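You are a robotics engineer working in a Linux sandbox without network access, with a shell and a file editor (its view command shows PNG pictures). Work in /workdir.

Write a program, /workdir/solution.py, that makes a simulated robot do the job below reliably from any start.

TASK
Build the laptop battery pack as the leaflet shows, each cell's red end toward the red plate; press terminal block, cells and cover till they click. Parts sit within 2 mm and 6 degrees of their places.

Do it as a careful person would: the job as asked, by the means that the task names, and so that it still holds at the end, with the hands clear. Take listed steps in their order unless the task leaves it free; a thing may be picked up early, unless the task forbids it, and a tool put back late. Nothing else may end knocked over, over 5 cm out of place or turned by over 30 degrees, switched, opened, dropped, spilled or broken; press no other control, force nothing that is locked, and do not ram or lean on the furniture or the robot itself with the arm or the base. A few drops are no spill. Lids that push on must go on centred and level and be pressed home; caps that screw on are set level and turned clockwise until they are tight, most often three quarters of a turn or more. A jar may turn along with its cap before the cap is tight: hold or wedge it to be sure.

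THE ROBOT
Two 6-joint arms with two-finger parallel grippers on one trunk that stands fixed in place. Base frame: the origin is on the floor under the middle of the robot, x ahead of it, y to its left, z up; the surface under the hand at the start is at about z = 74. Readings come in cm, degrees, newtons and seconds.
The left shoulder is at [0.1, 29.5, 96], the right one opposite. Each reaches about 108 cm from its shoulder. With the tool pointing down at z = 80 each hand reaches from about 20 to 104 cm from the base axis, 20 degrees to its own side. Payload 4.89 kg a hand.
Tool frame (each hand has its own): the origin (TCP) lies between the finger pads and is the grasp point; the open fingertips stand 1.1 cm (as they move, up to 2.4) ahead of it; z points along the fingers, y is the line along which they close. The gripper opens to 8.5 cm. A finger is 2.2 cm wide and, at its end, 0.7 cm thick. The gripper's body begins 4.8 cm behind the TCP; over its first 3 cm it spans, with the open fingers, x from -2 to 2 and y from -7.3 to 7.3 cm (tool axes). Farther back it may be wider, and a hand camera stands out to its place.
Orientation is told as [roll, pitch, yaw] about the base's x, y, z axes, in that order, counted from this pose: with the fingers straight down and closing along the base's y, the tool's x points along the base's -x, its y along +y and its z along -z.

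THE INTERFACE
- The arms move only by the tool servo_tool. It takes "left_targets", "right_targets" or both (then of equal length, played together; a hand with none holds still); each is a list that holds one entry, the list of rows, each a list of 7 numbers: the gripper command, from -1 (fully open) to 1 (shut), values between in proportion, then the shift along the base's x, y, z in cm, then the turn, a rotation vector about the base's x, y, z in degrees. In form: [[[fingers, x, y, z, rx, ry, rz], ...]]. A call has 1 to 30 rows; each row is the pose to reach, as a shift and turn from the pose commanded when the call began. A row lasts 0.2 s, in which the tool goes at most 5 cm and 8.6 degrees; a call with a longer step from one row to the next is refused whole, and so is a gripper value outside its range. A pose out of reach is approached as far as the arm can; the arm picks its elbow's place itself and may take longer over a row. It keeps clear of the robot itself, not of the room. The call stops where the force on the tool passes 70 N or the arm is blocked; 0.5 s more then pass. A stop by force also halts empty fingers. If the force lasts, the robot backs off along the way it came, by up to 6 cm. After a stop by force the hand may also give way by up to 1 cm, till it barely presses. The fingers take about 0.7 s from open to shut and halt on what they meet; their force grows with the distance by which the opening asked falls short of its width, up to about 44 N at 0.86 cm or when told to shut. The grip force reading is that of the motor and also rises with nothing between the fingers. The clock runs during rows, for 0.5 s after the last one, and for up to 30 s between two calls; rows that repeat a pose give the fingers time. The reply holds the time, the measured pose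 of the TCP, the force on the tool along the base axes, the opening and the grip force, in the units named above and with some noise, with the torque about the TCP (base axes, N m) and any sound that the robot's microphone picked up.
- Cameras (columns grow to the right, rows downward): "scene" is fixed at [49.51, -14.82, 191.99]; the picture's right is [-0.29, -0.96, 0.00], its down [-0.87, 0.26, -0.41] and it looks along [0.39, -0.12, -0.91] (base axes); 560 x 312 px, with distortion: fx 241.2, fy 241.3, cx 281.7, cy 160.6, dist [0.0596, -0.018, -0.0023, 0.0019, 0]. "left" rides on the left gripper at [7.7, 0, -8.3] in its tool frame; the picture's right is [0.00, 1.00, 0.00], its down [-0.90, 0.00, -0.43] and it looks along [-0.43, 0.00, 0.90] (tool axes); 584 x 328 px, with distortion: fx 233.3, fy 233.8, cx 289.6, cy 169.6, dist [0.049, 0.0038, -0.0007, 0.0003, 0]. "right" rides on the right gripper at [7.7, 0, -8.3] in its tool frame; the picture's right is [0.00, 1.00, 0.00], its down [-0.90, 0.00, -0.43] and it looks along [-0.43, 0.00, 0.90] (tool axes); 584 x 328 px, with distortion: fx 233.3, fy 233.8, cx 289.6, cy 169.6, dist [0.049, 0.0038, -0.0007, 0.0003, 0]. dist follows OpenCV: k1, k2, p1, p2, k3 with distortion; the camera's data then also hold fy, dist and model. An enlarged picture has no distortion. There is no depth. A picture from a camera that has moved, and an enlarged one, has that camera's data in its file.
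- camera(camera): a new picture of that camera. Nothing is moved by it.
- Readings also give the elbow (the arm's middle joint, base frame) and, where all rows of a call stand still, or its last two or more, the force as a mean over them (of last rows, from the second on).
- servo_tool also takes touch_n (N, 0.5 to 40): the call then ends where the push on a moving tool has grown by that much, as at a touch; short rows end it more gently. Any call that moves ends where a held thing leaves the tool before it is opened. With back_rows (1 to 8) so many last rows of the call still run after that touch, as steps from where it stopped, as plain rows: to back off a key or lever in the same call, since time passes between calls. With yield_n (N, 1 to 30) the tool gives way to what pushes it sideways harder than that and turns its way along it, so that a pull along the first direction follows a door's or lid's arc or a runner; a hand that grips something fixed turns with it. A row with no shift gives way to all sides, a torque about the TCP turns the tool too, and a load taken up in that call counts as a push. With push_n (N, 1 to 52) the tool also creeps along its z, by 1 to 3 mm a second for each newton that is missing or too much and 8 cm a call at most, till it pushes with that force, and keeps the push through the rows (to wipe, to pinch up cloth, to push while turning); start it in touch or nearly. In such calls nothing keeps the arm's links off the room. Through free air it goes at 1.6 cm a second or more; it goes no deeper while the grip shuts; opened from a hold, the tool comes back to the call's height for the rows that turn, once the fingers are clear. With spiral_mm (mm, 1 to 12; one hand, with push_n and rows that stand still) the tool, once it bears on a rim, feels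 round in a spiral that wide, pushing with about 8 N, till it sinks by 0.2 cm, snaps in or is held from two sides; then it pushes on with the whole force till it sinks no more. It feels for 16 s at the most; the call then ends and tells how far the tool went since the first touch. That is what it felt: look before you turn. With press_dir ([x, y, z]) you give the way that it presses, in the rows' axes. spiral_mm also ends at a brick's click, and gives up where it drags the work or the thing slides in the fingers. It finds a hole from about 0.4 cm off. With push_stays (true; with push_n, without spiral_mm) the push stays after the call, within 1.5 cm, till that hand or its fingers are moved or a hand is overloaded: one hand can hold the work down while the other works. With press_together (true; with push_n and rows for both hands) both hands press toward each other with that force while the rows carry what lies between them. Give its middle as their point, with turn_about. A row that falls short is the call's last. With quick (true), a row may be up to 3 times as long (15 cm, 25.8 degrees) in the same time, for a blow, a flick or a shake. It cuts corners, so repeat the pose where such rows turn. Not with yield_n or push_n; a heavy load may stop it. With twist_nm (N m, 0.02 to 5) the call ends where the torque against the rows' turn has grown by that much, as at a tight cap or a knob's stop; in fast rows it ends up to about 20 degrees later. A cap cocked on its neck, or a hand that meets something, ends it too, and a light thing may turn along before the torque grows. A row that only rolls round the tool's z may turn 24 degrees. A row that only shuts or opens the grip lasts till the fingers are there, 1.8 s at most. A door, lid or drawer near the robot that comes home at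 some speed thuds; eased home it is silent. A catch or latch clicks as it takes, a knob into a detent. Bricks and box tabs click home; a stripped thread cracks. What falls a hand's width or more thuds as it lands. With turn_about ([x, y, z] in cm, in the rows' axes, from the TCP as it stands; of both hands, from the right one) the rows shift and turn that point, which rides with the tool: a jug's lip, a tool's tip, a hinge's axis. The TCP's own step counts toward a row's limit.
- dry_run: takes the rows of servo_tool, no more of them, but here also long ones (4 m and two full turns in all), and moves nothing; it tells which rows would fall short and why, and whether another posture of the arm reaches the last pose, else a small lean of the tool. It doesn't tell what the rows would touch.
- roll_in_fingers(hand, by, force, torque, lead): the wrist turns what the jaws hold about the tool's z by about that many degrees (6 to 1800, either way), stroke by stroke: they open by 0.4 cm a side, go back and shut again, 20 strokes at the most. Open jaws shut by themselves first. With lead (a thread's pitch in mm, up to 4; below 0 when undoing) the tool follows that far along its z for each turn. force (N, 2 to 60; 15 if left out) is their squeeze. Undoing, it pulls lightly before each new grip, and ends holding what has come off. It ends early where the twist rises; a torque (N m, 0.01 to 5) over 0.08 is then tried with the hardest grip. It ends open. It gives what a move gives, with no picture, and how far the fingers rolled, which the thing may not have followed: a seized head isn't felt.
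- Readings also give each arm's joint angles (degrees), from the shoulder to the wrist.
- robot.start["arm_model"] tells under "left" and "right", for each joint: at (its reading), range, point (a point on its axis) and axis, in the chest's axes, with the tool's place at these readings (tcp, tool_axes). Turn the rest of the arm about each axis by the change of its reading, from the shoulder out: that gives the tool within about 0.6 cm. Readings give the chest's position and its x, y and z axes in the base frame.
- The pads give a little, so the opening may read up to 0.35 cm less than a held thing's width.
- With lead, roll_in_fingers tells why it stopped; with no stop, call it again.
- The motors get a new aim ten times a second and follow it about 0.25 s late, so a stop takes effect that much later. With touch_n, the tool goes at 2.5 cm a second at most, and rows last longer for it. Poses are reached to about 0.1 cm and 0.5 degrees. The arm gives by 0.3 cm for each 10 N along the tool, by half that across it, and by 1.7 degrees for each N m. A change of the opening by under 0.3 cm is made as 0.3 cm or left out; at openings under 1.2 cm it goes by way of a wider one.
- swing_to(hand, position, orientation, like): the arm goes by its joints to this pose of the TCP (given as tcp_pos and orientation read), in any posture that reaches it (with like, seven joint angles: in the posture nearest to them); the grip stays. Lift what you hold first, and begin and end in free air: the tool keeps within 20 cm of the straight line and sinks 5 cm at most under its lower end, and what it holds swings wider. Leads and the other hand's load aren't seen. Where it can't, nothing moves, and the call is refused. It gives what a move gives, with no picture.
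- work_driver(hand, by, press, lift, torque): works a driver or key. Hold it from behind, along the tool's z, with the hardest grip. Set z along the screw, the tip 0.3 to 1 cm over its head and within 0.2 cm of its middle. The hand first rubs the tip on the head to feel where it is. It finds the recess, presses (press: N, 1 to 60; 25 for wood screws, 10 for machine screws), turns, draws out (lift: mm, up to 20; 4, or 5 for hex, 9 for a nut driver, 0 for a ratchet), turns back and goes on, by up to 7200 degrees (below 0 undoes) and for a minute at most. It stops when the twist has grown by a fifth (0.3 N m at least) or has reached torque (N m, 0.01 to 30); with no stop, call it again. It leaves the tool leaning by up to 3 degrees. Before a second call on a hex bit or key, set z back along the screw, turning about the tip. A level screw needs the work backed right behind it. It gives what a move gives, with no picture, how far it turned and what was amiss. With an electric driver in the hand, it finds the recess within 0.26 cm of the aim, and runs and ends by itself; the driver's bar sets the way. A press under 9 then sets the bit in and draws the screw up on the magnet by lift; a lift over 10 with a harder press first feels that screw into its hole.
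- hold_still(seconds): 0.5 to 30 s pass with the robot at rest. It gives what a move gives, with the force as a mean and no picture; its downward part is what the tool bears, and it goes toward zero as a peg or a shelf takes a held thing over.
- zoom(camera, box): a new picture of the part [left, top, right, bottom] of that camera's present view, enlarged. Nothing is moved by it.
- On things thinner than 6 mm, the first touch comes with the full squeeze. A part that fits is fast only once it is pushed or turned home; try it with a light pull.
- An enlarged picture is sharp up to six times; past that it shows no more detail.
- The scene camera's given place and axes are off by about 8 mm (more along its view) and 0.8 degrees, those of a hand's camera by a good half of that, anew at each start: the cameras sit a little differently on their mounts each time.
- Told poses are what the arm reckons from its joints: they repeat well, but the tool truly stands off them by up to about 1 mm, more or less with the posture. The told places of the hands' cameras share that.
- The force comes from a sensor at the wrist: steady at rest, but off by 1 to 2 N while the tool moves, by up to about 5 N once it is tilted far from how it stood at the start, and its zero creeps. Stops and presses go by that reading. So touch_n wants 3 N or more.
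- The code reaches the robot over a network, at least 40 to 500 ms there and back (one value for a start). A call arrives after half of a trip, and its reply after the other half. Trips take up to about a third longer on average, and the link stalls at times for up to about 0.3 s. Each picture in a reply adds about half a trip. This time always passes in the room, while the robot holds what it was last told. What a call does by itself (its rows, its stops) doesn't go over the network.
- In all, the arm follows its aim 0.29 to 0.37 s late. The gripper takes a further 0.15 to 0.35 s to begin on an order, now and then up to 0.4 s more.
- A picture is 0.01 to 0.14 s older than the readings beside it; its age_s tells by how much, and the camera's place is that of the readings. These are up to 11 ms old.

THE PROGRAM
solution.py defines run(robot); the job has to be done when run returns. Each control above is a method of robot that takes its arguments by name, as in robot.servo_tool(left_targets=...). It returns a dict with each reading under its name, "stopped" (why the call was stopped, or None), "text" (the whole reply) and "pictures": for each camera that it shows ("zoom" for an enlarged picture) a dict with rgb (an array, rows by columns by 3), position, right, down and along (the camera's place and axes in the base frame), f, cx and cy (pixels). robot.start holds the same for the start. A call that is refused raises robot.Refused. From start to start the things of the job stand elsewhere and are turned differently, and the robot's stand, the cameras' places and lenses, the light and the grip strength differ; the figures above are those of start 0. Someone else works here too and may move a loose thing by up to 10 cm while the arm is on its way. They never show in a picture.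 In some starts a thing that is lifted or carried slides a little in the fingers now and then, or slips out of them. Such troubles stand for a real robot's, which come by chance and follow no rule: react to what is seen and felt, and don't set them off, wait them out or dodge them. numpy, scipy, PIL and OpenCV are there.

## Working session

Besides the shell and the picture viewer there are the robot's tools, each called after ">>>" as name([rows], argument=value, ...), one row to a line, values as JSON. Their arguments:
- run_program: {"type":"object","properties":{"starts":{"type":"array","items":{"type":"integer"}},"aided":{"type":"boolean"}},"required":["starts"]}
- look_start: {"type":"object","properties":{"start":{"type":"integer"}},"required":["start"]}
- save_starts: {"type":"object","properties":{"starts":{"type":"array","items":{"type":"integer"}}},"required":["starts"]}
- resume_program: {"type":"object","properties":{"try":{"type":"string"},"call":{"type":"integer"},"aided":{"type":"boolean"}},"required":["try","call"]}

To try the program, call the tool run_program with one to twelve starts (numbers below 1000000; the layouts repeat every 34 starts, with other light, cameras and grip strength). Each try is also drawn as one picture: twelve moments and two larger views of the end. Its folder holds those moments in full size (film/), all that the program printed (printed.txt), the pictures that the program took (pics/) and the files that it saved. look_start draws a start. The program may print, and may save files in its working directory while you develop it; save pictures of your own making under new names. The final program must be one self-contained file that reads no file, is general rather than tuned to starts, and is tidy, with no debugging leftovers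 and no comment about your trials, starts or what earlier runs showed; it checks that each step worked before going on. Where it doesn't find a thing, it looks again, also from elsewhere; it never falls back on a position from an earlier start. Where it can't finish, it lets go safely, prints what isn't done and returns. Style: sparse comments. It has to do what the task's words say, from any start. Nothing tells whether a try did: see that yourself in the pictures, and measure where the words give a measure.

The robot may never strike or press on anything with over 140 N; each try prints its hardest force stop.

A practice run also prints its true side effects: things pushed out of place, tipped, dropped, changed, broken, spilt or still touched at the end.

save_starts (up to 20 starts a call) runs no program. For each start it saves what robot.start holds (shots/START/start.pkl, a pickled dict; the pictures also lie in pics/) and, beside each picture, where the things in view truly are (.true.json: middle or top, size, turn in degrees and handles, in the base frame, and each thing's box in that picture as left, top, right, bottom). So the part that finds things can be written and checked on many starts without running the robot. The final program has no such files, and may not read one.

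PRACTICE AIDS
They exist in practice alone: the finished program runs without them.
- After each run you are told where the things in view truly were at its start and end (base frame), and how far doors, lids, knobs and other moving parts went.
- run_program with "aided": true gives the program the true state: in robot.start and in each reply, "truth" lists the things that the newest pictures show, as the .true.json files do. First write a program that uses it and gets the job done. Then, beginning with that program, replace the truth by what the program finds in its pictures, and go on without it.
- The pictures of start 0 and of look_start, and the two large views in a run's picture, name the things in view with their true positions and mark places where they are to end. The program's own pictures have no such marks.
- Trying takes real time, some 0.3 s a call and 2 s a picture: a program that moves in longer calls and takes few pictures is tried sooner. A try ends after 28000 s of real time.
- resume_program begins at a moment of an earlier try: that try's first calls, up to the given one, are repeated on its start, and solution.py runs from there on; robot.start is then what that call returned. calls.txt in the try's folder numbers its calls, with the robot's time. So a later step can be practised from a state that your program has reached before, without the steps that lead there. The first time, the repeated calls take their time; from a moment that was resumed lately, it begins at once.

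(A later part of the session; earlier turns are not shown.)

View /tmp/m.png

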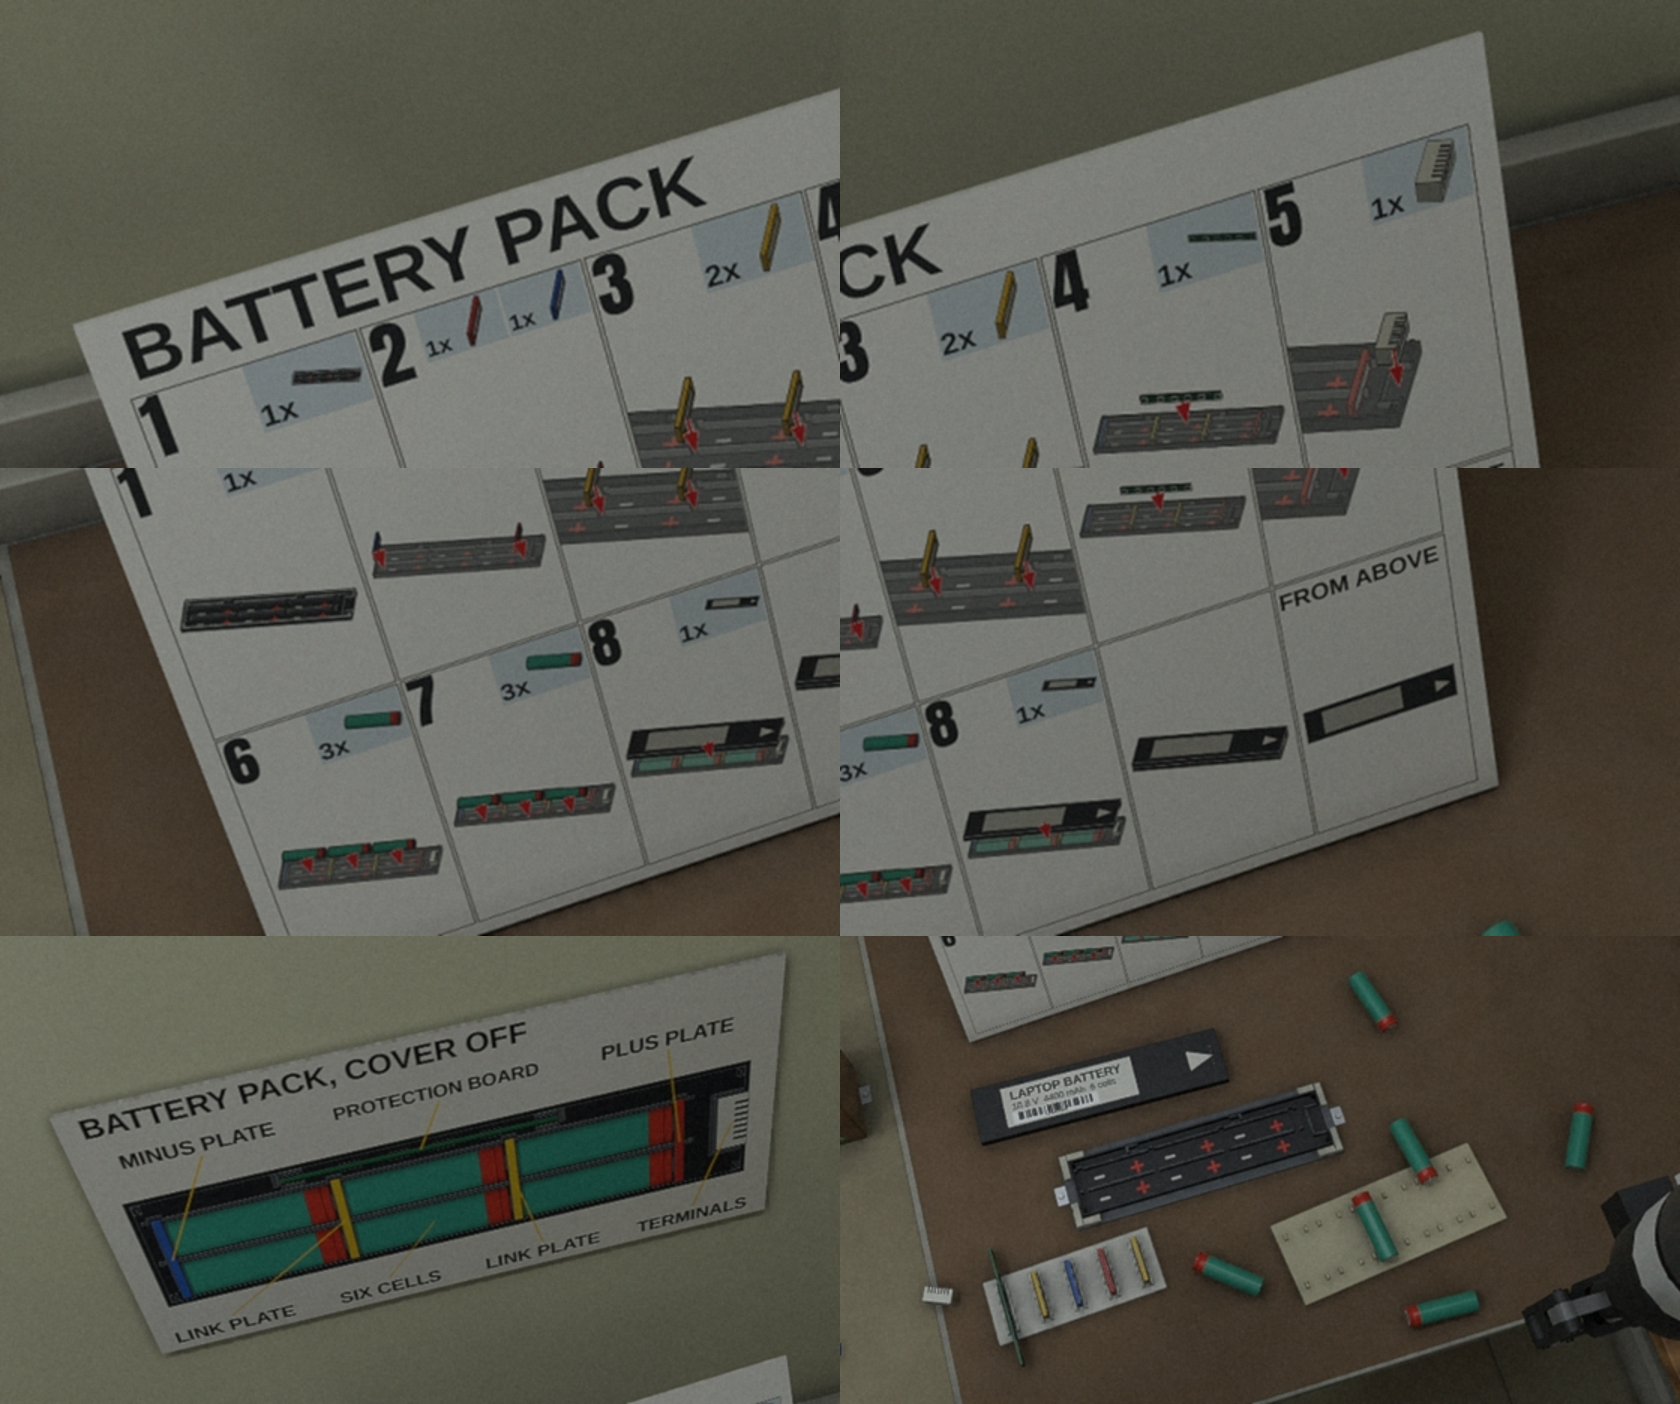

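View /workdir/runs/002_start0/film.png

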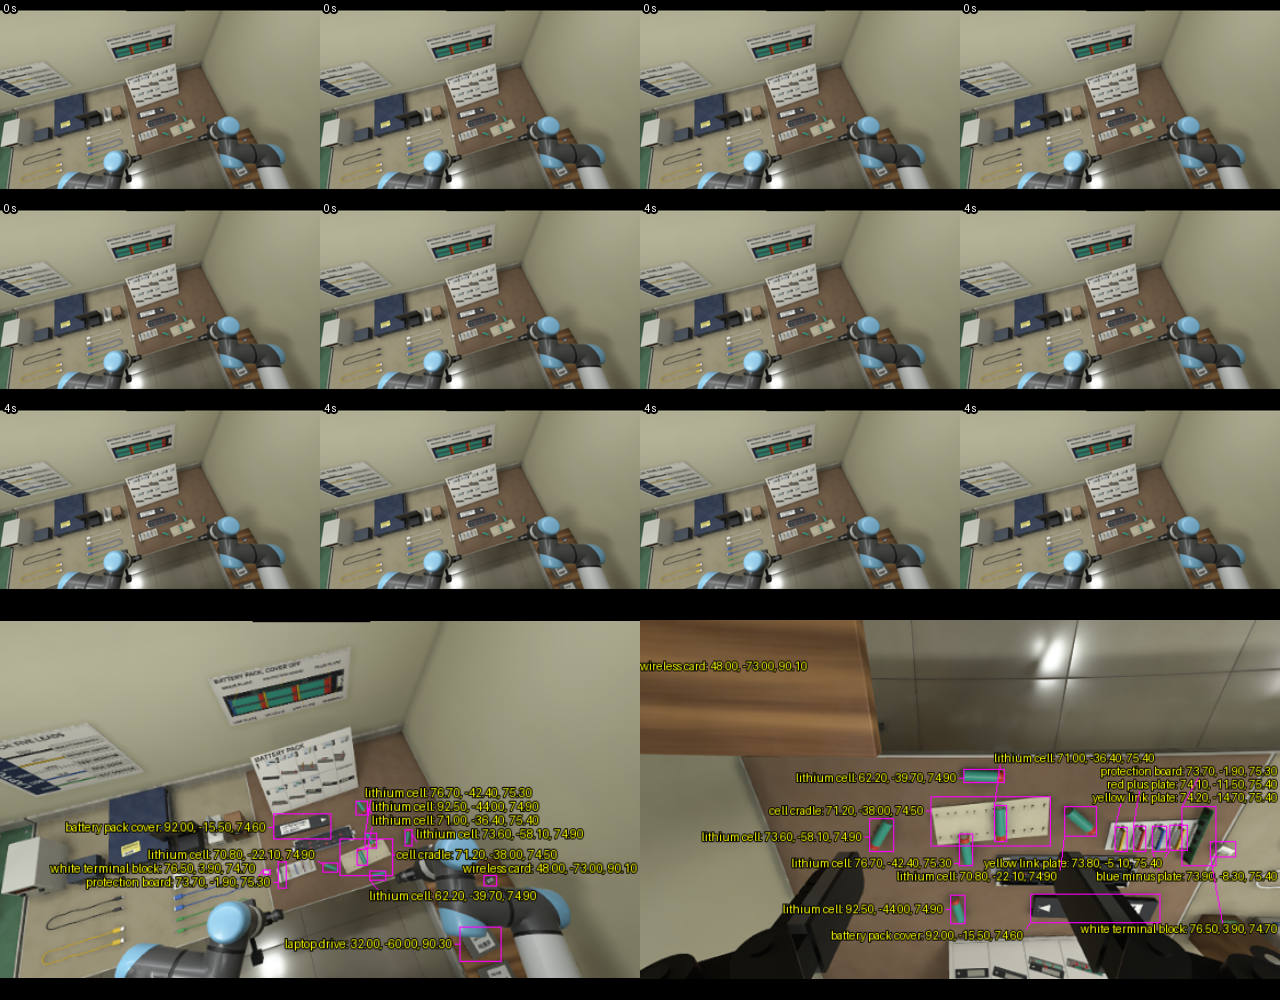

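```bash
cd /workdir; python3 - <<'EOF'
import json,pickle,glob
for s in range(20):
    T={}
    for f in glob.glob(f'shots/{s}/pics/*.true.json'):
        for t in json.load(open(f))['things']:
            T[(t['name'],tuple(t['centre']))]=t
    d=pickle.load(open(f'shots/{s}/start.pkl','rb'))
    print('---',s,d['left_tcp_pos'],d['right_tcp_pos'],d['left_orientation'],d['right_orientation'],d['chest position'])
    print('; '.join(f"{k[0].split()[-2][:4] if len(k[0].split())>1 else ''}{k[0].split()[-1][:5]} {k[1][0]:.0f},{k[1][1]:.0f},{k[1][2]:.1f} y{t['yaw']:.0f}"+(f" T{t['tilt']}" if t['tilt'] else '') for k,t in sorted(T.items()) if k[0] not in('laptop drive','wireless card')))
EOF
```

```text
--- 0 [55.94, 3.83, 104.66] [55.48, -43.95, 107.37] [-0.1, 0.0, 0.1] [0.0, -0.1, 0.0] [-0.01, 0.0, 95.98]
packcover 92,-16,74.6 y-91; minuplate 74,-8,75.4 y-87; cellcradl 71,-38,74.5 y-84; lithcell 62,-40,74.9 y87; lithcell 71,-22,74.9 y50; lithcell 71,-36,75.4 y6 T6; lithcell 74,-58,74.9 y-32; lithcell 77,-42,75.3 y-173 T7; lithcell 92,-44,74.9 y-167; protboard 74,-2,75.3 y3; plusplate 74,-12,75.4 y-87; termblock 76,4,74.7 y-22; linkplate 74,-5,75.4 y-87; linkplate 74,-15,75.4 y-87
--- 1 [55.71, 5.99, 106.16] [56.4, -56.98, 107.85] [0.0, 0.0, 0.0] [0.0, -0.1, -0.1] [-0.02, -0.02, 95.99]
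packcover 83,-20,74.6 y-97; minuplate 58,-10,75.4 y-94; lithcell 50,-45,74.9 y-34 T45; lithcell 53,-31,74.9 y101; lithcell 60,-34,75.4 y-78 T6; lithcell 62,-58,74.9 y155; lithcell 70,-53,74.9 y-73; lithcell 82,-44,74.9 y-89; protboard 58,-3,75.3 y-4; plusplate 58,-13,75.4 y-94; partstand 58,-10,74.5 y-94; termblock 72,-2,74.7 y58; linkplate 57,-16,75.4 y-94; linkplate 58,-6,75.4 y-94
--- 2 [55.93, -3.52, 103.09] [51.1, -54.93, 107.26] [0.1, 0.0, 0.0] [0.0, 0.0, 0.0] [0.01, 0.01, 96.0]
packcover 91,-37,74.6 y90; minuplate 67,-13,75.4 y-74; lithcell 59,-23,74.9 y-97; lithcell 59,-35,74.9 y-95; lithcell 65,-46,75.5 y-25 T3; lithcell 69,-54,74.9 y170; lithcell 78,-44,74.9 y61 T22; lithcell 81,-42,74.9 y-85; protboard 66,-7,75.3 y16; plusplate 68,-16,75.4 y-74; termblock 62,0,74.7 y-137; linkplate 66,-10,75.4 y-74; linkplate 69,-20,75.4 y-74
--- 3 [64.71, 0.89, 99.16] [44.36, -55.88, 103.86] [0.1, -0.1, 0.0] [0.0, -0.1, -0.1] [-0.01, -0.01, 96.0]
packcover 94,-41,74.6 y90; minuplate 74,-14,75.4 y-99; lithcell 63,-47,74.9 y92; lithcell 66,-27,74.9 y-27; lithcell 74,-36,75.4 y-164 T20; lithcell 82,-47,74.9 y-81; lithcell 86,-55,74.9 y-129; lithcell 88,-46,74.9 y94; protboard 75,-8,75.3 y-9; plusplate 73,-17,75.4 y-99; termblock 63,-32,74.7 y-69; linkplate 73,-20,75.4 y-99; linkplate 74,-11,75.4 y-99
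--- 4 [64.15, 8.23, 98.14] [51.82, -38.76, 106.79] [0.0, 0.0, 0.0] [-0.2, -0.1, 0.0] [0.02, 0.01, 96.0]
packcover 93,-12,74.6 y-98; minuplate 75,-6,75.4 y-89; cellcradl 70,-36,74.5 y-90; lithcell 64,-29,75.2 y46 T5; lithcell 66,-8,74.9 y117; lithcell 67,-54,74.9 y-168; lithcell 70,-38,75.4 y-83; lithcell 76,-54,74.9 y-28; lithcell 89,-47,74.9 y-77; protboard 74,0,75.3 y1; plusplate 75,-9,75.4 y-89; partstand 75,-6,74.5 y-89; termblock 81,-45,74.7 y-148; linkplate 74,-3,75.4 y-89; linkplate 75,-12,75.4 y-89
--- 5 [55.99, 1.36, 104.68] [45.3, -42.43, 102.84] [0.0, 0.0, -0.1] [0.0, 0.0, 0.0] [0.0, -0.0, 96.0]
packcover 75,-16,74.6 y-92; packshell 68,-33,75.2 y-90; minuplate 56,-18,75.4 y-105; cellcradl 55,-46,74.5 y-90; lithcell 47,-30,74.9 y-144; lithcell 48,-42,74.9 y-102; lithcell 57,-31,74.9 y-116; lithcell 62,-66,74.9 y-55; lithcell 67,-57,74.9 y-9; lithcell 77,-48,74.9 y61; protboard 58,-11,75.3 y-15; plusplate 56,-21,75.4 y-105; partstand 56,-18,74.5 y-105; termblock 85,-38,74.7 y-158; linkplate 55,-24,75.4 y-105; linkplate 57,-14,75.4 y-105
--- 6 [55.77, 5.61, 106.42] [50.37, -54.71, 102.77] [0.0, 0.0, 0.0] [0.0, -0.1, 0.0] [-0.0, -0.01, 95.99]
packcover 84,-20,74.6 y-81; packshell 72,-28,75.2 y-90; minuplate 63,-13,75.4 y-78; cellcradl 61,-41,74.5 y-89; lithcell 52,-23,74.9 y63; lithcell 54,-56,74.9 y21; lithcell 62,-37,75.4 y98 T5; lithcell 62,-28,75.2 y-116 T10; lithcell 72,-62,74.9 y-39; lithcell 81,-51,74.9 y-133; protboard 62,-7,75.3 y12; plusplate 64,-16,75.4 y-78; partstand 63,-13,74.5 y-78; termblock 62,-55,74.7 y14; linkplate 62,-10,75.4 y-78; linkplate 64,-19,75.4 y-78
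--- 7 [56.0, 1.93, 104.05] [52.71, -52.98, 102.77] [0.0, 0.0, 0.0] [-0.1, -0.1, 0.0] [-0.01, -0.02, 95.99]
packcover 87,-18,74.6 y92; minuplate 70,-11,75.4 y-92; cellcradl 64,-37,74.5 y-95; lithcell 60,-14,74.9 y146; lithcell 62,-22,74.9 y-175; lithcell 63,-46,75.4 y81 T6; lithcell 69,-39,75.3 y-4 T21; lithcell 76,-47,74.9 y-145; lithcell 84,-46,74.9 y106; protboard 70,-5,75.3 y-2; plusplate 70,-14,75.4 y-92; termblock 56,-34,74.7 y117; linkplate 70,-18,75.4 y-92; linkplate 70,-8,75.4 y-92
--- 8 [55.43, 8.08, 102.54] [60.6, -40.38, 100.63] [0.0, 0.0, 0.0] [0.0, 0.1, 0.1] [0.0, 0.02, 96.01]
packcover 82,-19,74.6 y-92; packshell 68,-23,75.2 y-90; minuplate 58,-9,75.4 y-90; cellcradl 55,-32,74.5 y-91; lithcell 48,-17,74.9 y125; lithcell 48,-35,75.2 y-17 T9; lithcell 55,-41,75.4 y-1 T6; lithcell 55,-24,75.4 y-1 T6; lithcell 57,-54,74.9 y-146; lithcell 72,-40,74.9 y-177; protboard 58,-3,75.3 y0; plusplate 58,-12,75.4 y-90; partstand 58,-9,74.5 y-90; termblock 74,-28,74.7 y44; linkplate 58,-6,75.4 y-90; linkplate 58,-16,75.4 y-90
--- 9 [54.85, 11.26, 99.44] [54.05, -33.62, 97.73] [0.0, 0.1, 0.1] [0.0, 0.1, 0.0] [0.0, -0.01, 95.99]
packcover 89,-8,74.6 y-88; packshell 78,-23,75.2 y-90; minuplate 67,-9,75.4 y-75; cellcradl 65,-36,74.5 y-90; lithcell 57,-35,74.9 y-57; lithcell 58,-19,74.9 y-113; lithcell 65,-52,74.9 y126; lithcell 70,-24,74.9 y-55; lithcell 88,-27,74.9 y-137; lithcell 88,-40,74.9 y176; protboard 65,-2,75.3 y15; plusplate 68,-12,75.4 y-75; partstand 67,-9,74.5 y-75; termblock 64,-20,74.7 y153; linkplate 66,-6,75.4 y-75; linkplate 69,-15,75.4 y-75
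--- 10 [56.05, -0.48, 102.6] [44.86, -46.58, 101.95] [0.0, 0.0, 0.0] [0.0, 0.0, 0.0] [0.01, -0.01, 95.99]
packcover 78,-34,74.6 y-87; packshell 68,-33,75.2 y-90; minuplate 53,-16,75.4 y-86; cellcradl 58,-46,74.5 y-92; lithcell 46,-22,74.9 y-94; lithcell 50,-55,74.9 y114; lithcell 51,-31,74.9 y-35; lithcell 52,-40,75.2 y-176 T9; lithcell 54,-64,74.9 y118; lithcell 69,-58,74.9 y45 T115; protboard 53,-10,75.3 y4; plusplate 53,-19,75.4 y-86; partstand 53,-16,74.5 y-86; termblock 72,-51,74.7 y138; linkplate 53,-13,75.4 y-86; linkplate 54,-22,75.4 y-86
--- 11 [64.33, 6.28, 98.56] [50.7, -35.95, 99.83] [-0.1, 0.1, 0.0] [-0.1, 0.1, 0.3] [0.01, 0.01, 96.0]
packcover 90,-19,74.6 y-106; packshell 78,-28,75.2 y-90; minuplate 63,-12,75.4 y-95; cellcradl 68,-39,74.5 y-90; lithcell 60,-59,74.9 y-78; lithcell 60,-31,74.9 y-101; lithcell 61,-24,74.9 y-157; lithcell 68,-31,75.4 y0 T6; lithcell 70,-55,74.9 y-60; lithcell 84,-51,74.9 y36; protboard 64,-6,75.3 y-5; plusplate 63,-16,75.4 y-95; partstand 63,-12,74.5 y-95; termblock 61,-46,74.7 y-178; linkplate 62,-19,75.4 y-95; linkplate 63,-9,75.4 y-95
--- 12 [56.01, -1.81, 105.89] [42.18, -53.65, 100.9] [0.0, 0.0, 0.0] [0.0, 0.0, 0.0] [0.01, -0.01, 95.98]
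packcover 64,-38,74.6 y-78; packshell 52,-23,75.2 y-90; minuplate 42,-7,75.4 y-96; cellcradl 40,-36,74.5 y-90; lithcell 32,-33,74.9 y-77; lithcell 33,-11,74.9 y56; lithcell 39,-20,74.9 y-27; lithcell 51,-45,74.9 y55 T65; lithcell 53,-45,74.9 y-127 T56; lithcell 63,-14,74.9 y54; protboard 43,-1,75.3 y-6; plusplate 42,-10,75.4 y-96; partstand 42,-7,74.5 y-96; termblock 54,-1,74.7 y83; linkplate 42,-13,75.4 y-96; linkplate 43,-4,75.4 y-96
--- 13 [55.38, 8.61, 108.54] [49.13, -41.03, 99.53] [0.0, 0.0, 0.0] [0.1, 0.0, 0.0] [-0.0, 0.0, 96.01]
packcover 94,-20,74.6 y-76; minuplate 72,-9,75.4 y-83; cellcradl 70,-36,74.5 y-93; lithcell 63,-36,74.9 y-98; lithcell 63,-24,74.9 y-91; lithcell 67,-22,74.9 y97; lithcell 70,-35,75.4 y-110; lithcell 75,-56,74.9 y155; lithcell 88,-45,74.9 y-115; protboard 71,-2,75.3 y7; plusplate 72,-12,75.4 y-83; partstand 72,-9,74.5 y-83; termblock 93,-38,74.7 y106; linkplate 72,-5,75.4 y-83; linkplate 73,-15,75.4 y-83
--- 14 [55.26, 9.47, 107.89] [54.75, -42.76, 102.85] [0.0, 0.0, 0.1] [0.0, 0.0, 0.0] [-0.0, -0.01, 96.0]
packcover 83,-23,74.6 y-86; minuplate 63,-8,75.4 y-79; cellcradl 61,-37,74.5 y-85; lithcell 52,-35,74.9 y-98; lithcell 52,-23,74.9 y-107; lithcell 54,-11,74.9 y-96; lithcell 60,-30,75.4 y93; lithcell 66,-28,74.9 y-90 T61; lithcell 76,-47,74.9 y82; protboard 62,-2,75.3 y11; plusplate 64,-11,75.4 y-79; partstand 63,-8,74.5 y-79; termblock 72,-53,74.7 y-160; linkplate 62,-5,75.4 y-79; linkplate 64,-15,75.4 y-79
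--- 15 [56.06, -1.34, 104.52] [56.28, -49.52, 107.46] [0.0, 0.0, 0.0] [0.1, -0.1, -0.1] [-0.01, -0.0, 96.0]
packcover 82,-15,74.6 y-80; minuplate 58,-9,75.4 y-104; cellcradl 60,-36,74.5 y-90; lithcell 52,-34,74.9 y-131; lithcell 60,-45,75.4 y0 T6; lithcell 60,-56,74.9 y-177; lithcell 66,-35,74.9 y-84; lithcell 76,-48,74.9 y166; lithcell 78,-42,74.9 y-26; protboard 59,-3,75.3 y-14; plusplate 57,-12,75.4 y-104; partstand 58,-9,74.5 y-104; termblock 57,-22,74.7 y-102; linkplate 56,-15,75.4 y-104; linkplate 58,-6,75.4 y-104
--- 16 [60.52, 16.65, 99.58] [64.91, -39.17, 100.4] [0.0, 0.0, 0.0] [-0.1, 0.0, 0.0] [-0.0, 0.01, 96.02]
packcover 95,-11,74.6 y-74; packshell 82,-23,75.2 y-90; minuplate 72,-6,75.4 y-87; cellcradl 70,-36,74.5 y-90; lithcell 61,-34,74.9 y80; lithcell 69,-20,74.9 y80; lithcell 73,-20,74.9 y-99; lithcell 79,-55,74.9 y-25; lithcell 82,-45,74.9 y89; lithcell 94,-35,74.9 y161; protboard 72,0,75.3 y3; plusplate 72,-9,75.4 y-87; partstand 72,-6,74.5 y-87; termblock 90,-27,74.7 y177; linkplate 72,-3,75.4 y-87; linkplate 73,-12,75.4 y-87
--- 17 [47.1, -5.79, 101.52] [38.26, -54.35, 106.42] [0.0, 0.0, 0.0] [-0.1, 0.0, 0.1] [-0.0, -0.02, 96.0]
packcover 77,-43,74.6 y-95; minuplate 56,-18,75.4 y-97; lithcell 48,-50,74.9 y-151; lithcell 48,-36,74.9 y-117; lithcell 51,-62,74.9 y21; lithcell 54,-33,75.2 y-64 T48; lithcell 55,-42,75.4 y110 T69; lithcell 66,-54,74.9 y-56 T72; protboard 56,-12,75.3 y-7; plusplate 55,-22,75.4 y-97; partstand 56,-18,74.5 y-97; termblock 61,-32,74.7 y66; linkplate 55,-25,75.4 y-97; linkplate 56,-15,75.4 y-97
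--- 18 [55.39, -8.71, 100.19] [45.62, -54.72, 100.53] [0.0, -0.1, -0.1] [0.0, 0.0, 0.0] [0.0, 0.0, 96.01]
packcover 75,-31,74.6 y77; minuplate 53,-17,75.4 y-84; cellcradl 49,-45,74.5 y-90; lithcell 42,-41,74.9 y-72; lithcell 44,-27,74.9 y50; lithcell 53,-47,75.4 y-176 T6; lithcell 54,-32,74.9 y132; lithcell 62,-52,74.9 y176; lithcell 70,-56,74.9 y-148; protboard 52,-11,75.3 y6; plusplate 53,-20,75.4 y-84; partstand 53,-17,74.5 y-84; termblock 70,-14,74.7 y-1; linkplate 53,-14,75.4 y-84; linkplate 54,-24,75.4 y-84
--- 19 [59.64, 6.44, 102.62] [42.31, -43.82, 104.85] [0.0, 0.0, 0.0] [0.0, -0.1, -0.1] [0.02, -0.01, 96.0]
packcover 94,-15,74.6 y-87; minuplate 72,-7,75.4 y-102; lithcell 61,-42,74.9 y-123; lithcell 62,-31,74.9 y-102; lithcell 74,-58,74.9 y12; lithcell 77,-34,74.9 y-63 T134; lithcell 83,-55,74.9 y154; lithcell 91,-42,74.9 y163; protboard 73,-1,75.3 y-12; plusplate 72,-10,75.4 y-102; termblock 65,-21,74.7 y-18; linkplate 71,-14,75.4 y-102; linkplate 73,-4,75.4 y-102
```

```bash
cd /workdir; python3 - <<'EOF'
import json,pickle,glob
seen=set()
for s in range(20):
    for f in glob.glob(f'shots/{s}/pics/*.true.json'):
        d=json.load(open(f))
        for k in d:
            if k not in('things','time_s'): print(k,d[k])
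        for t in d['things']:
            if t['name'] not in seen or 'shell' in t['name'] or len(t)>7:
                seen.add(t['name']); print(s,t)
EOF
python3 - <<'EOF'
from PIL import Image
W=Image.new('RGB',(584*3,328*4))
for i in range(12):
    W.paste(Image.open(f'/workdir/shots/{i+8}/pics/000_right.png').resize((584,328)),(584*(i%3),328*(i//3)))
W.save('/tmp/m.png')
import pickle
for i in range(20):
    d=pickle.load(open(f'/workdir/shots/{i}/start.pkl','rb'))
    print(i,[(c,p['rgb'].shape[:2],p['f'],p.get('model'),p.get('dist')) for c,p in d['pictures'].items() if c!='left'])
EOF
```

```text
0 {'name': 'blue minus plate', 'centre': [73.9, -8.3, 75.4], 'size': [0.4, 4.2, 1.8], 'yaw': -87.0, 'tilt': 0, 'foot_top_z': [74.5, 76.2]}
0 {'name': 'yellow link plate', 'centre': [74.2, -14.7, 75.4], 'size': [0.4, 4.2, 1.8], 'yaw': -87.0, 'tilt': 0, 'foot_top_z': [74.5, 76.2]}
0 {'name': 'red plus plate', 'centre': [74.1, -11.5, 75.4], 'size': [0.4, 4.2, 1.8], 'yaw': -87.0, 'tilt': 0, 'foot_top_z': [74.5, 76.2]}
0 {'name': 'protection board', 'centre': [73.7, -1.9, 75.3], 'size': [11.0, 0.3, 1.7], 'yaw': 3.0, 'tilt': 0, 'foot_top_z': [74.5, 76.2], 'box': [243, 210, 250, 233]}
0 {'name': 'white terminal block', 'centre': [76.5, 3.9, 74.7], 'size': [1.3, 2.6, 1.5], 'yaw': -22.0, 'tilt': 0, 'foot_top_z': [74.0, 75.5], 'box': [230, 217, 236, 221]}
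0 {'name': 'lithium cell', 'centre': [62.2, -39.7, 74.9], 'size': [6.5, 1.8, 1.8], 'yaw': 87.0, 'tilt': 0, 'foot_top_z': [74.0, 75.8], 'box': [323, 218, 337, 226]}
0 {'name': 'battery pack cover', 'centre': [92.0, -15.5, 74.6], 'size': [24.8, 5.6, 1.2], 'yaw': -91.0, 'tilt': 0, 'foot_top_z': [74.0, 75.2], 'box': [239, 168, 289, 190]}
0 {'name': 'laptop drive', 'centre': [32.0, -60.0, 90.3], 'size': [10.0, 7.0, 0.7], 'yaw': -83.0, 'tilt': 0, 'foot_top_z': [90.0, 90.7], 'box': [402, 267, 438, 297]}
0 {'name': 'wireless card', 'centre': [48.0, -73.0, 90.1], 'size': [3.0, 2.2, 0.3], 'yaw': -83.0, 'tilt': 0, 'foot_top_z': [90.0, 90.3], 'box': [423, 222, 434, 231]}
0 {'name': 'cell cradle', 'centre': [71.2, -38.0, 74.5], 'size': [20.8, 8.0, 1.0], 'yaw': -84.0, 'tilt': 0, 'foot_top_z': [74.0, 75.0], 'box': [297, 190, 343, 222]}
1 {'name': 'slotted parts stand', 'centre': [57.9, -9.7, 74.5], 'size': [16.0, 6.0, 1.1], 'yaw': -94.0, 'tilt': 0, 'foot_top_z': [74.0, 75.1], 'box': [231, 209, 263, 221]}
5 {'name': 'battery pack shell', 'centre': [67.5, -33.0, 75.2], 'size': [24.8, 5.6, 1.7], 'yaw': -90.0, 'tilt': 0, 'foot_top_z': [74.4, 76.1], 'box': [260, 176, 309, 202]}
5 {'name': 'battery pack shell', 'centre': [67.5, -33.0, 75.2], 'size': [24.8, 5.6, 1.7], 'yaw': -90.0, 'tilt': 0, 'foot_top_z': [74.4, 76.1], 'box': [272, 218, 406, 246]}
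5 {'name': 'battery pack shell', 'centre': [67.5, -33.0, 75.2], 'size': [24.8, 5.6, 1.7], 'yaw': -90.0, 'tilt': 0, 'foot_top_z': [74.4, 76.1], 'box': [9, 162, 175, 195]}
6 {'name': 'battery pack shell', 'centre': [72.5, -28.0, 75.2], 'size': [24.8, 5.6, 1.7], 'yaw': -90.0, 'tilt': 0, 'foot_top_z': [74.4, 76.1], 'box': [274, 196, 322, 223]}
6 {'name': 'battery pack shell', 'centre': [72.5, -28.0, 75.2], 'size': [24.8, 5.6, 1.7], 'yaw': -90.0, 'tilt': 0, 'foot_top_z': [74.4, 76.1], 'box': [362, 213, 511, 244]}
6 {'name': 'battery pack shell', 'centre': [72.5, -28.0, 75.2], 'size': [24.8, 5.6, 1.7], 'yaw': -90.0, 'tilt': 0, 'foot_top_z': [74.4, 76.1], 'box': [33, 182, 181, 211]}
8 {'name': 'battery pack shell', 'centre': [67.5, -23.0, 75.2], 'size': [24.8, 5.6, 1.7], 'yaw': -90.0, 'tilt': 0, 'foot_top_z': [74.4, 76.1], 'box': [274, 176, 320, 210]}
8 {'name': 'battery pack shell', 'centre': [67.5, -23.0, 75.2], 'size': [24.8, 5.6, 1.7], 'yaw': -90.0, 'tilt': 0, 'foot_top_z': [74.4, 76.1], 'box': [320, 146, 488, 181]}
8 {'name': 'battery pack shell', 'centre': [67.5, -23.0, 75.2], 'size': [24.8, 5.6, 1.7], 'yaw': -90.0, 'tilt': 0, 'foot_top_z': [74.4, 76.1], 'box': [9, 165, 184, 199]}
9 {'name': 'battery pack shell', 'centre': [77.5, -23.0, 75.2], 'size': [24.8, 5.6, 1.7], 'yaw': -90.0, 'tilt': 0, 'foot_top_z': [74.4, 76.1], 'box': [277, 191, 312, 219]}
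9 {'name': 'battery pack shell', 'centre': [77.5, -23.0, 75.2], 'size': [24.8, 5.6, 1.7], 'yaw': -90.0, 'tilt': 0, 'foot_top_z': [74.4, 76.1], 'box': [277, 236, 423, 269]}
9 {'name': 'battery pack shell', 'centre': [77.5, -23.0, 75.2], 'size': [24.8, 5.6, 1.7], 'yaw': -90.0, 'tilt': 0, 'foot_top_z': [74.4, 76.1], 'box': [10, 227, 168, 260]}
10 {'name': 'battery pack shell', 'centre': [67.5, -33.0, 75.2], 'size': [24.8, 5.6, 1.7], 'yaw': -90.0, 'tilt': 0, 'foot_top_z': [74.4, 76.1], 'box': [274, 172, 318, 209]}
10 {'name': 'battery pack shell', 'centre': [67.5, -33.0, 75.2], 'size': [24.8, 5.6, 1.7], 'yaw': -90.0, 'tilt': 0, 'foot_top_z': [74.4, 76.1], 'box': [299, 216, 436, 245]}
10 {'name': 'battery pack shell', 'centre': [67.5, -33.0, 75.2], 'size': [24.8, 5.6, 1.7], 'yaw': -90.0, 'tilt': 0, 'foot_top_z': [74.4, 76.1], 'box': [0, 163, 176, 197]}
11 {'name': 'battery pack shell', 'centre': [77.5, -28.0, 75.2], 'size': [24.8, 5.6, 1.7], 'yaw': -90.0, 'tilt': 0, 'foot_top_z': [74.4, 76.1], 'box': [274, 194, 313, 218]}
11 {'name': 'battery pack shell', 'centre': [77.5, -28.0, 75.2], 'size': [24.8, 5.6, 1.7], 'yaw': -90.0, 'tilt': 0, 'foot_top_z': [74.4, 76.1], 'box': [263, 243, 380, 272]}
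11 {'name': 'battery pack shell', 'centre': [77.5, -28.0, 75.2], 'size': [24.8, 5.6, 1.7], 'yaw': -90.0, 'tilt': 0, 'foot_top_z': [74.4, 76.1], 'box': [-32, 184, 154, 223]}
12 {'name': 'battery pack shell', 'centre': [52.5, -23.0, 75.2], 'size': [24.8, 5.6, 1.7], 'yaw': -90.0, 'tilt': 0, 'foot_top_z': [74.4, 76.1], 'box': [280, 189, 310, 215]}
12 {'name': 'battery pack shell', 'centre': [52.5, -23.0, 75.2], 'size': [24.8, 5.6, 1.7], 'yaw': -90.0, 'tilt': 0, 'foot_top_z': [74.4, 76.1], 'box': [396, 161, 581, 196]}
12 {'name': 'battery pack shell', 'centre': [52.5, -23.0, 75.2], 'size': [24.8, 5.6, 1.7], 'yaw': -90.0, 'tilt': 0, 'foot_top_z': [74.4, 76.1], 'box': [58, 65, 238, 109]}
16 {'name': 'battery pack shell', 'centre': [82.5, -23.0, 75.2], 'size': [24.8, 5.6, 1.7], 'yaw': -90.0, 'tilt': 0, 'foot_top_z': [74.4, 76.1], 'box': [243, 197, 303, 254]}
16 {'name': 'battery pack shell', 'centre': [82.5, -23.0, 75.2], 'size': [24.8, 5.6, 1.7], 'yaw': -90.0, 'tilt': 0, 'foot_top_z': [74.4, 76.1], 'box': [310, 201, 461, 232]}
16 {'name': 'battery pack shell', 'centre': [82.5, -23.0, 75.2], 'size': [24.8, 5.6, 1.7], 'yaw': -90.0, 'tilt': 0, 'foot_top_z': [74.4, 76.1], 'box': [-34, 228, 139, 265]}
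0 [('scene', (312, 560), 241.2, 'radial', array([ 0.0596, -0.018 , -0.0023,  0.0019,  0.    ])), ('right', (328, 584), 233.3, 'radial', array([ 0.049 ,  0.0038, -0.0007,  0.0003,  0.    ]))]
1 [('scene', (312, 560), 228.6, 'radial', array([ 0.0596, -0.018 , -0.0023,  0.0019,  0.    ])), ('right', (328, 584), 233.3, 'radial', array([ 0.049 ,  0.0038, -0.0007,  0.0003,  0.    ]))]
2 [('scene', (312, 560), 420.8, 'radial', array([ 0.0596, -0.018 , -0.0023,  0.0019,  0.    ])), ('right', (328, 584), 233.3, 'radial', array([ 0.049 ,  0.0038, -0.0007,  0.0003,  0.    ]))]
3 [('scene', (312, 560), 225.5, 'radial', array([ 0.0596, -0.018 , -0.0023,  0.0019,  0.    ])), ('right', (328, 584), 233.3, 'radial', array([ 0.049 ,  0.0038, -0.0007,  0.0003,  0.    ]))]
4 [('scene', (312, 560), 353.4, 'radial', array([ 0.0596, -0.018 , -0.0023,  0.0019,  0.    ])), ('right', (328, 584), 233.3, 'radial', array([ 0.049 ,  0.0038, -0.0007,  0.0003,  0.    ]))]
5 [('scene', (312, 560), 223.9, 'radial', array([ 0.0596, -0.018 , -0.0023,  0.0019,  0.    ])), ('right', (328, 584), 233.3, 'radial', array([ 0.049 ,  0.0038, -0.0007,  0.0003,  0.    ]))]
6 [('scene', (312, 560), 420.8, 'radial', array([ 0.0596, -0.018 , -0.0023,  0.0019,  0.    ])), ('right', (328, 584), 233.3, 'radial', array([ 0.049 ,  0.0038, -0.0007,  0.0003,  0.    ]))]
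7 [('scene', (312, 560), 420.8, 'radial', array([ 0.0596, -0.018 , -0.0023,  0.0019,  0.    ])), ('right', (328, 584), 233.3, 'radial', array([ 0.049 ,  0.0038, -0.0007,  0.0003,  0.    ]))]
8 [('scene', (312, 560), 230.4, 'radial', array([ 0.0596, -0.018 , -0.0023,  0.0019,  0.    ])), ('right', (328, 584), 233.3, 'radial', array([ 0.049 ,  0.0038, -0.0007,  0.0003,  0.    ]))]
9 [('scene', (312, 560), 420.8, 'radial', array([ 0.0596, -0.018 , -0.0023,  0.0019,  0.    ])), ('right', (328, 584), 233.3, 'radial', array([ 0.049 ,  0.0038, -0.0007,  0.0003,  0.    ]))]
10 [('scene', (312, 560), 227.1, 'radial', array([ 0.0596, -0.018 , -0.0023,  0.0019,  0.    ])), ('right', (328, 584), 233.3, 'radial', array([ 0.049 ,  0.0038, -0.0007,  0.0003,  0.    ]))]
11 [('scene', (312, 560), 420.8, 'radial', array([ 0.0596, -0.018 , -0.0023,  0.0019,  0.    ])), ('right', (328, 584), 233.3, 'radial', array([ 0.049 ,  0.0038, -0.0007,  0.0003,  0.    ]))]
12 [('scene', (312, 560), 420.8, 'radial', array([ 0.0596, -0.018 , -0.0023,  0.0019,  0.    ])), ('right', (328, 584), 233.3, 'radial', array([ 0.049 ,  0.0038, -0.0007,  0.0003,  0.    ]))]
13 [('scene', (312, 560), 337.0, 'radial', array([ 0.0596, -0.018 , -0.0023,  0.0019,  0.    ])), ('right', (328, 584), 233.3, 'radial', array([ 0.049 ,  0.0038, -0.0007,  0.0003,  0.    ]))]
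14 [('scene', (312, 560), 300.2, 'radial', array([ 0.0596, -0.018 , -0.0023,  0.0019,  0.    ])), ('right', (328, 584), 233.3, 'radial', array([ 0.049 ,  0.0038, -0.0007,  0.0003,  0.    ]))]
15 [('scene', (312, 560), 228.0, 'radial', array([ 0.0596, -0.018 , -0.0023,  0.0019,  0.    ])), ('right', (328, 584), 233.3, 'radial', array([ 0.049 ,  0.0038, -0.0007,  0.0003,  0.    ]))]
16 [('scene', (312, 560), 342.5, 'radial', array([ 0.0596, -0.018 , -0.0023,  0.0019,  0.    ])), ('right', (328, 584), 233.3, 'radial', array([ 0.049 ,  0.0038, -0.0007,  0.0003,  0.    ]))]
17 [('scene', (312, 560), 239.8, 'radial', array([ 0.0596, -0.018 , -0.0023,  0.0019,  0.    ])), ('right', (328, 584), 233.3, 'radial', array([ 0.049 ,  0.0038, -0.0007,  0.0003,  0.    ]))]
18 [('scene', (312, 560), 245.5, 'radial', array([ 0.0596, -0.018 , -0.0023,  0.0019,  0.    ])), ('right', (328, 584), 233.3, 'radial', array([ 0.049 ,  0.0038, -0.0007,  0.0003,  0.    ]))]
19 [('scene', (312, 560), 231.8, 'radial', array([ 0.0596, -0.018 , -0.0023,  0.0019,  0.    ])), ('right', (328, 584), 233.3, 'radial', array([ 0.049 ,  0.0038, -0.0007,  0.0003,  0.    ]))]
```

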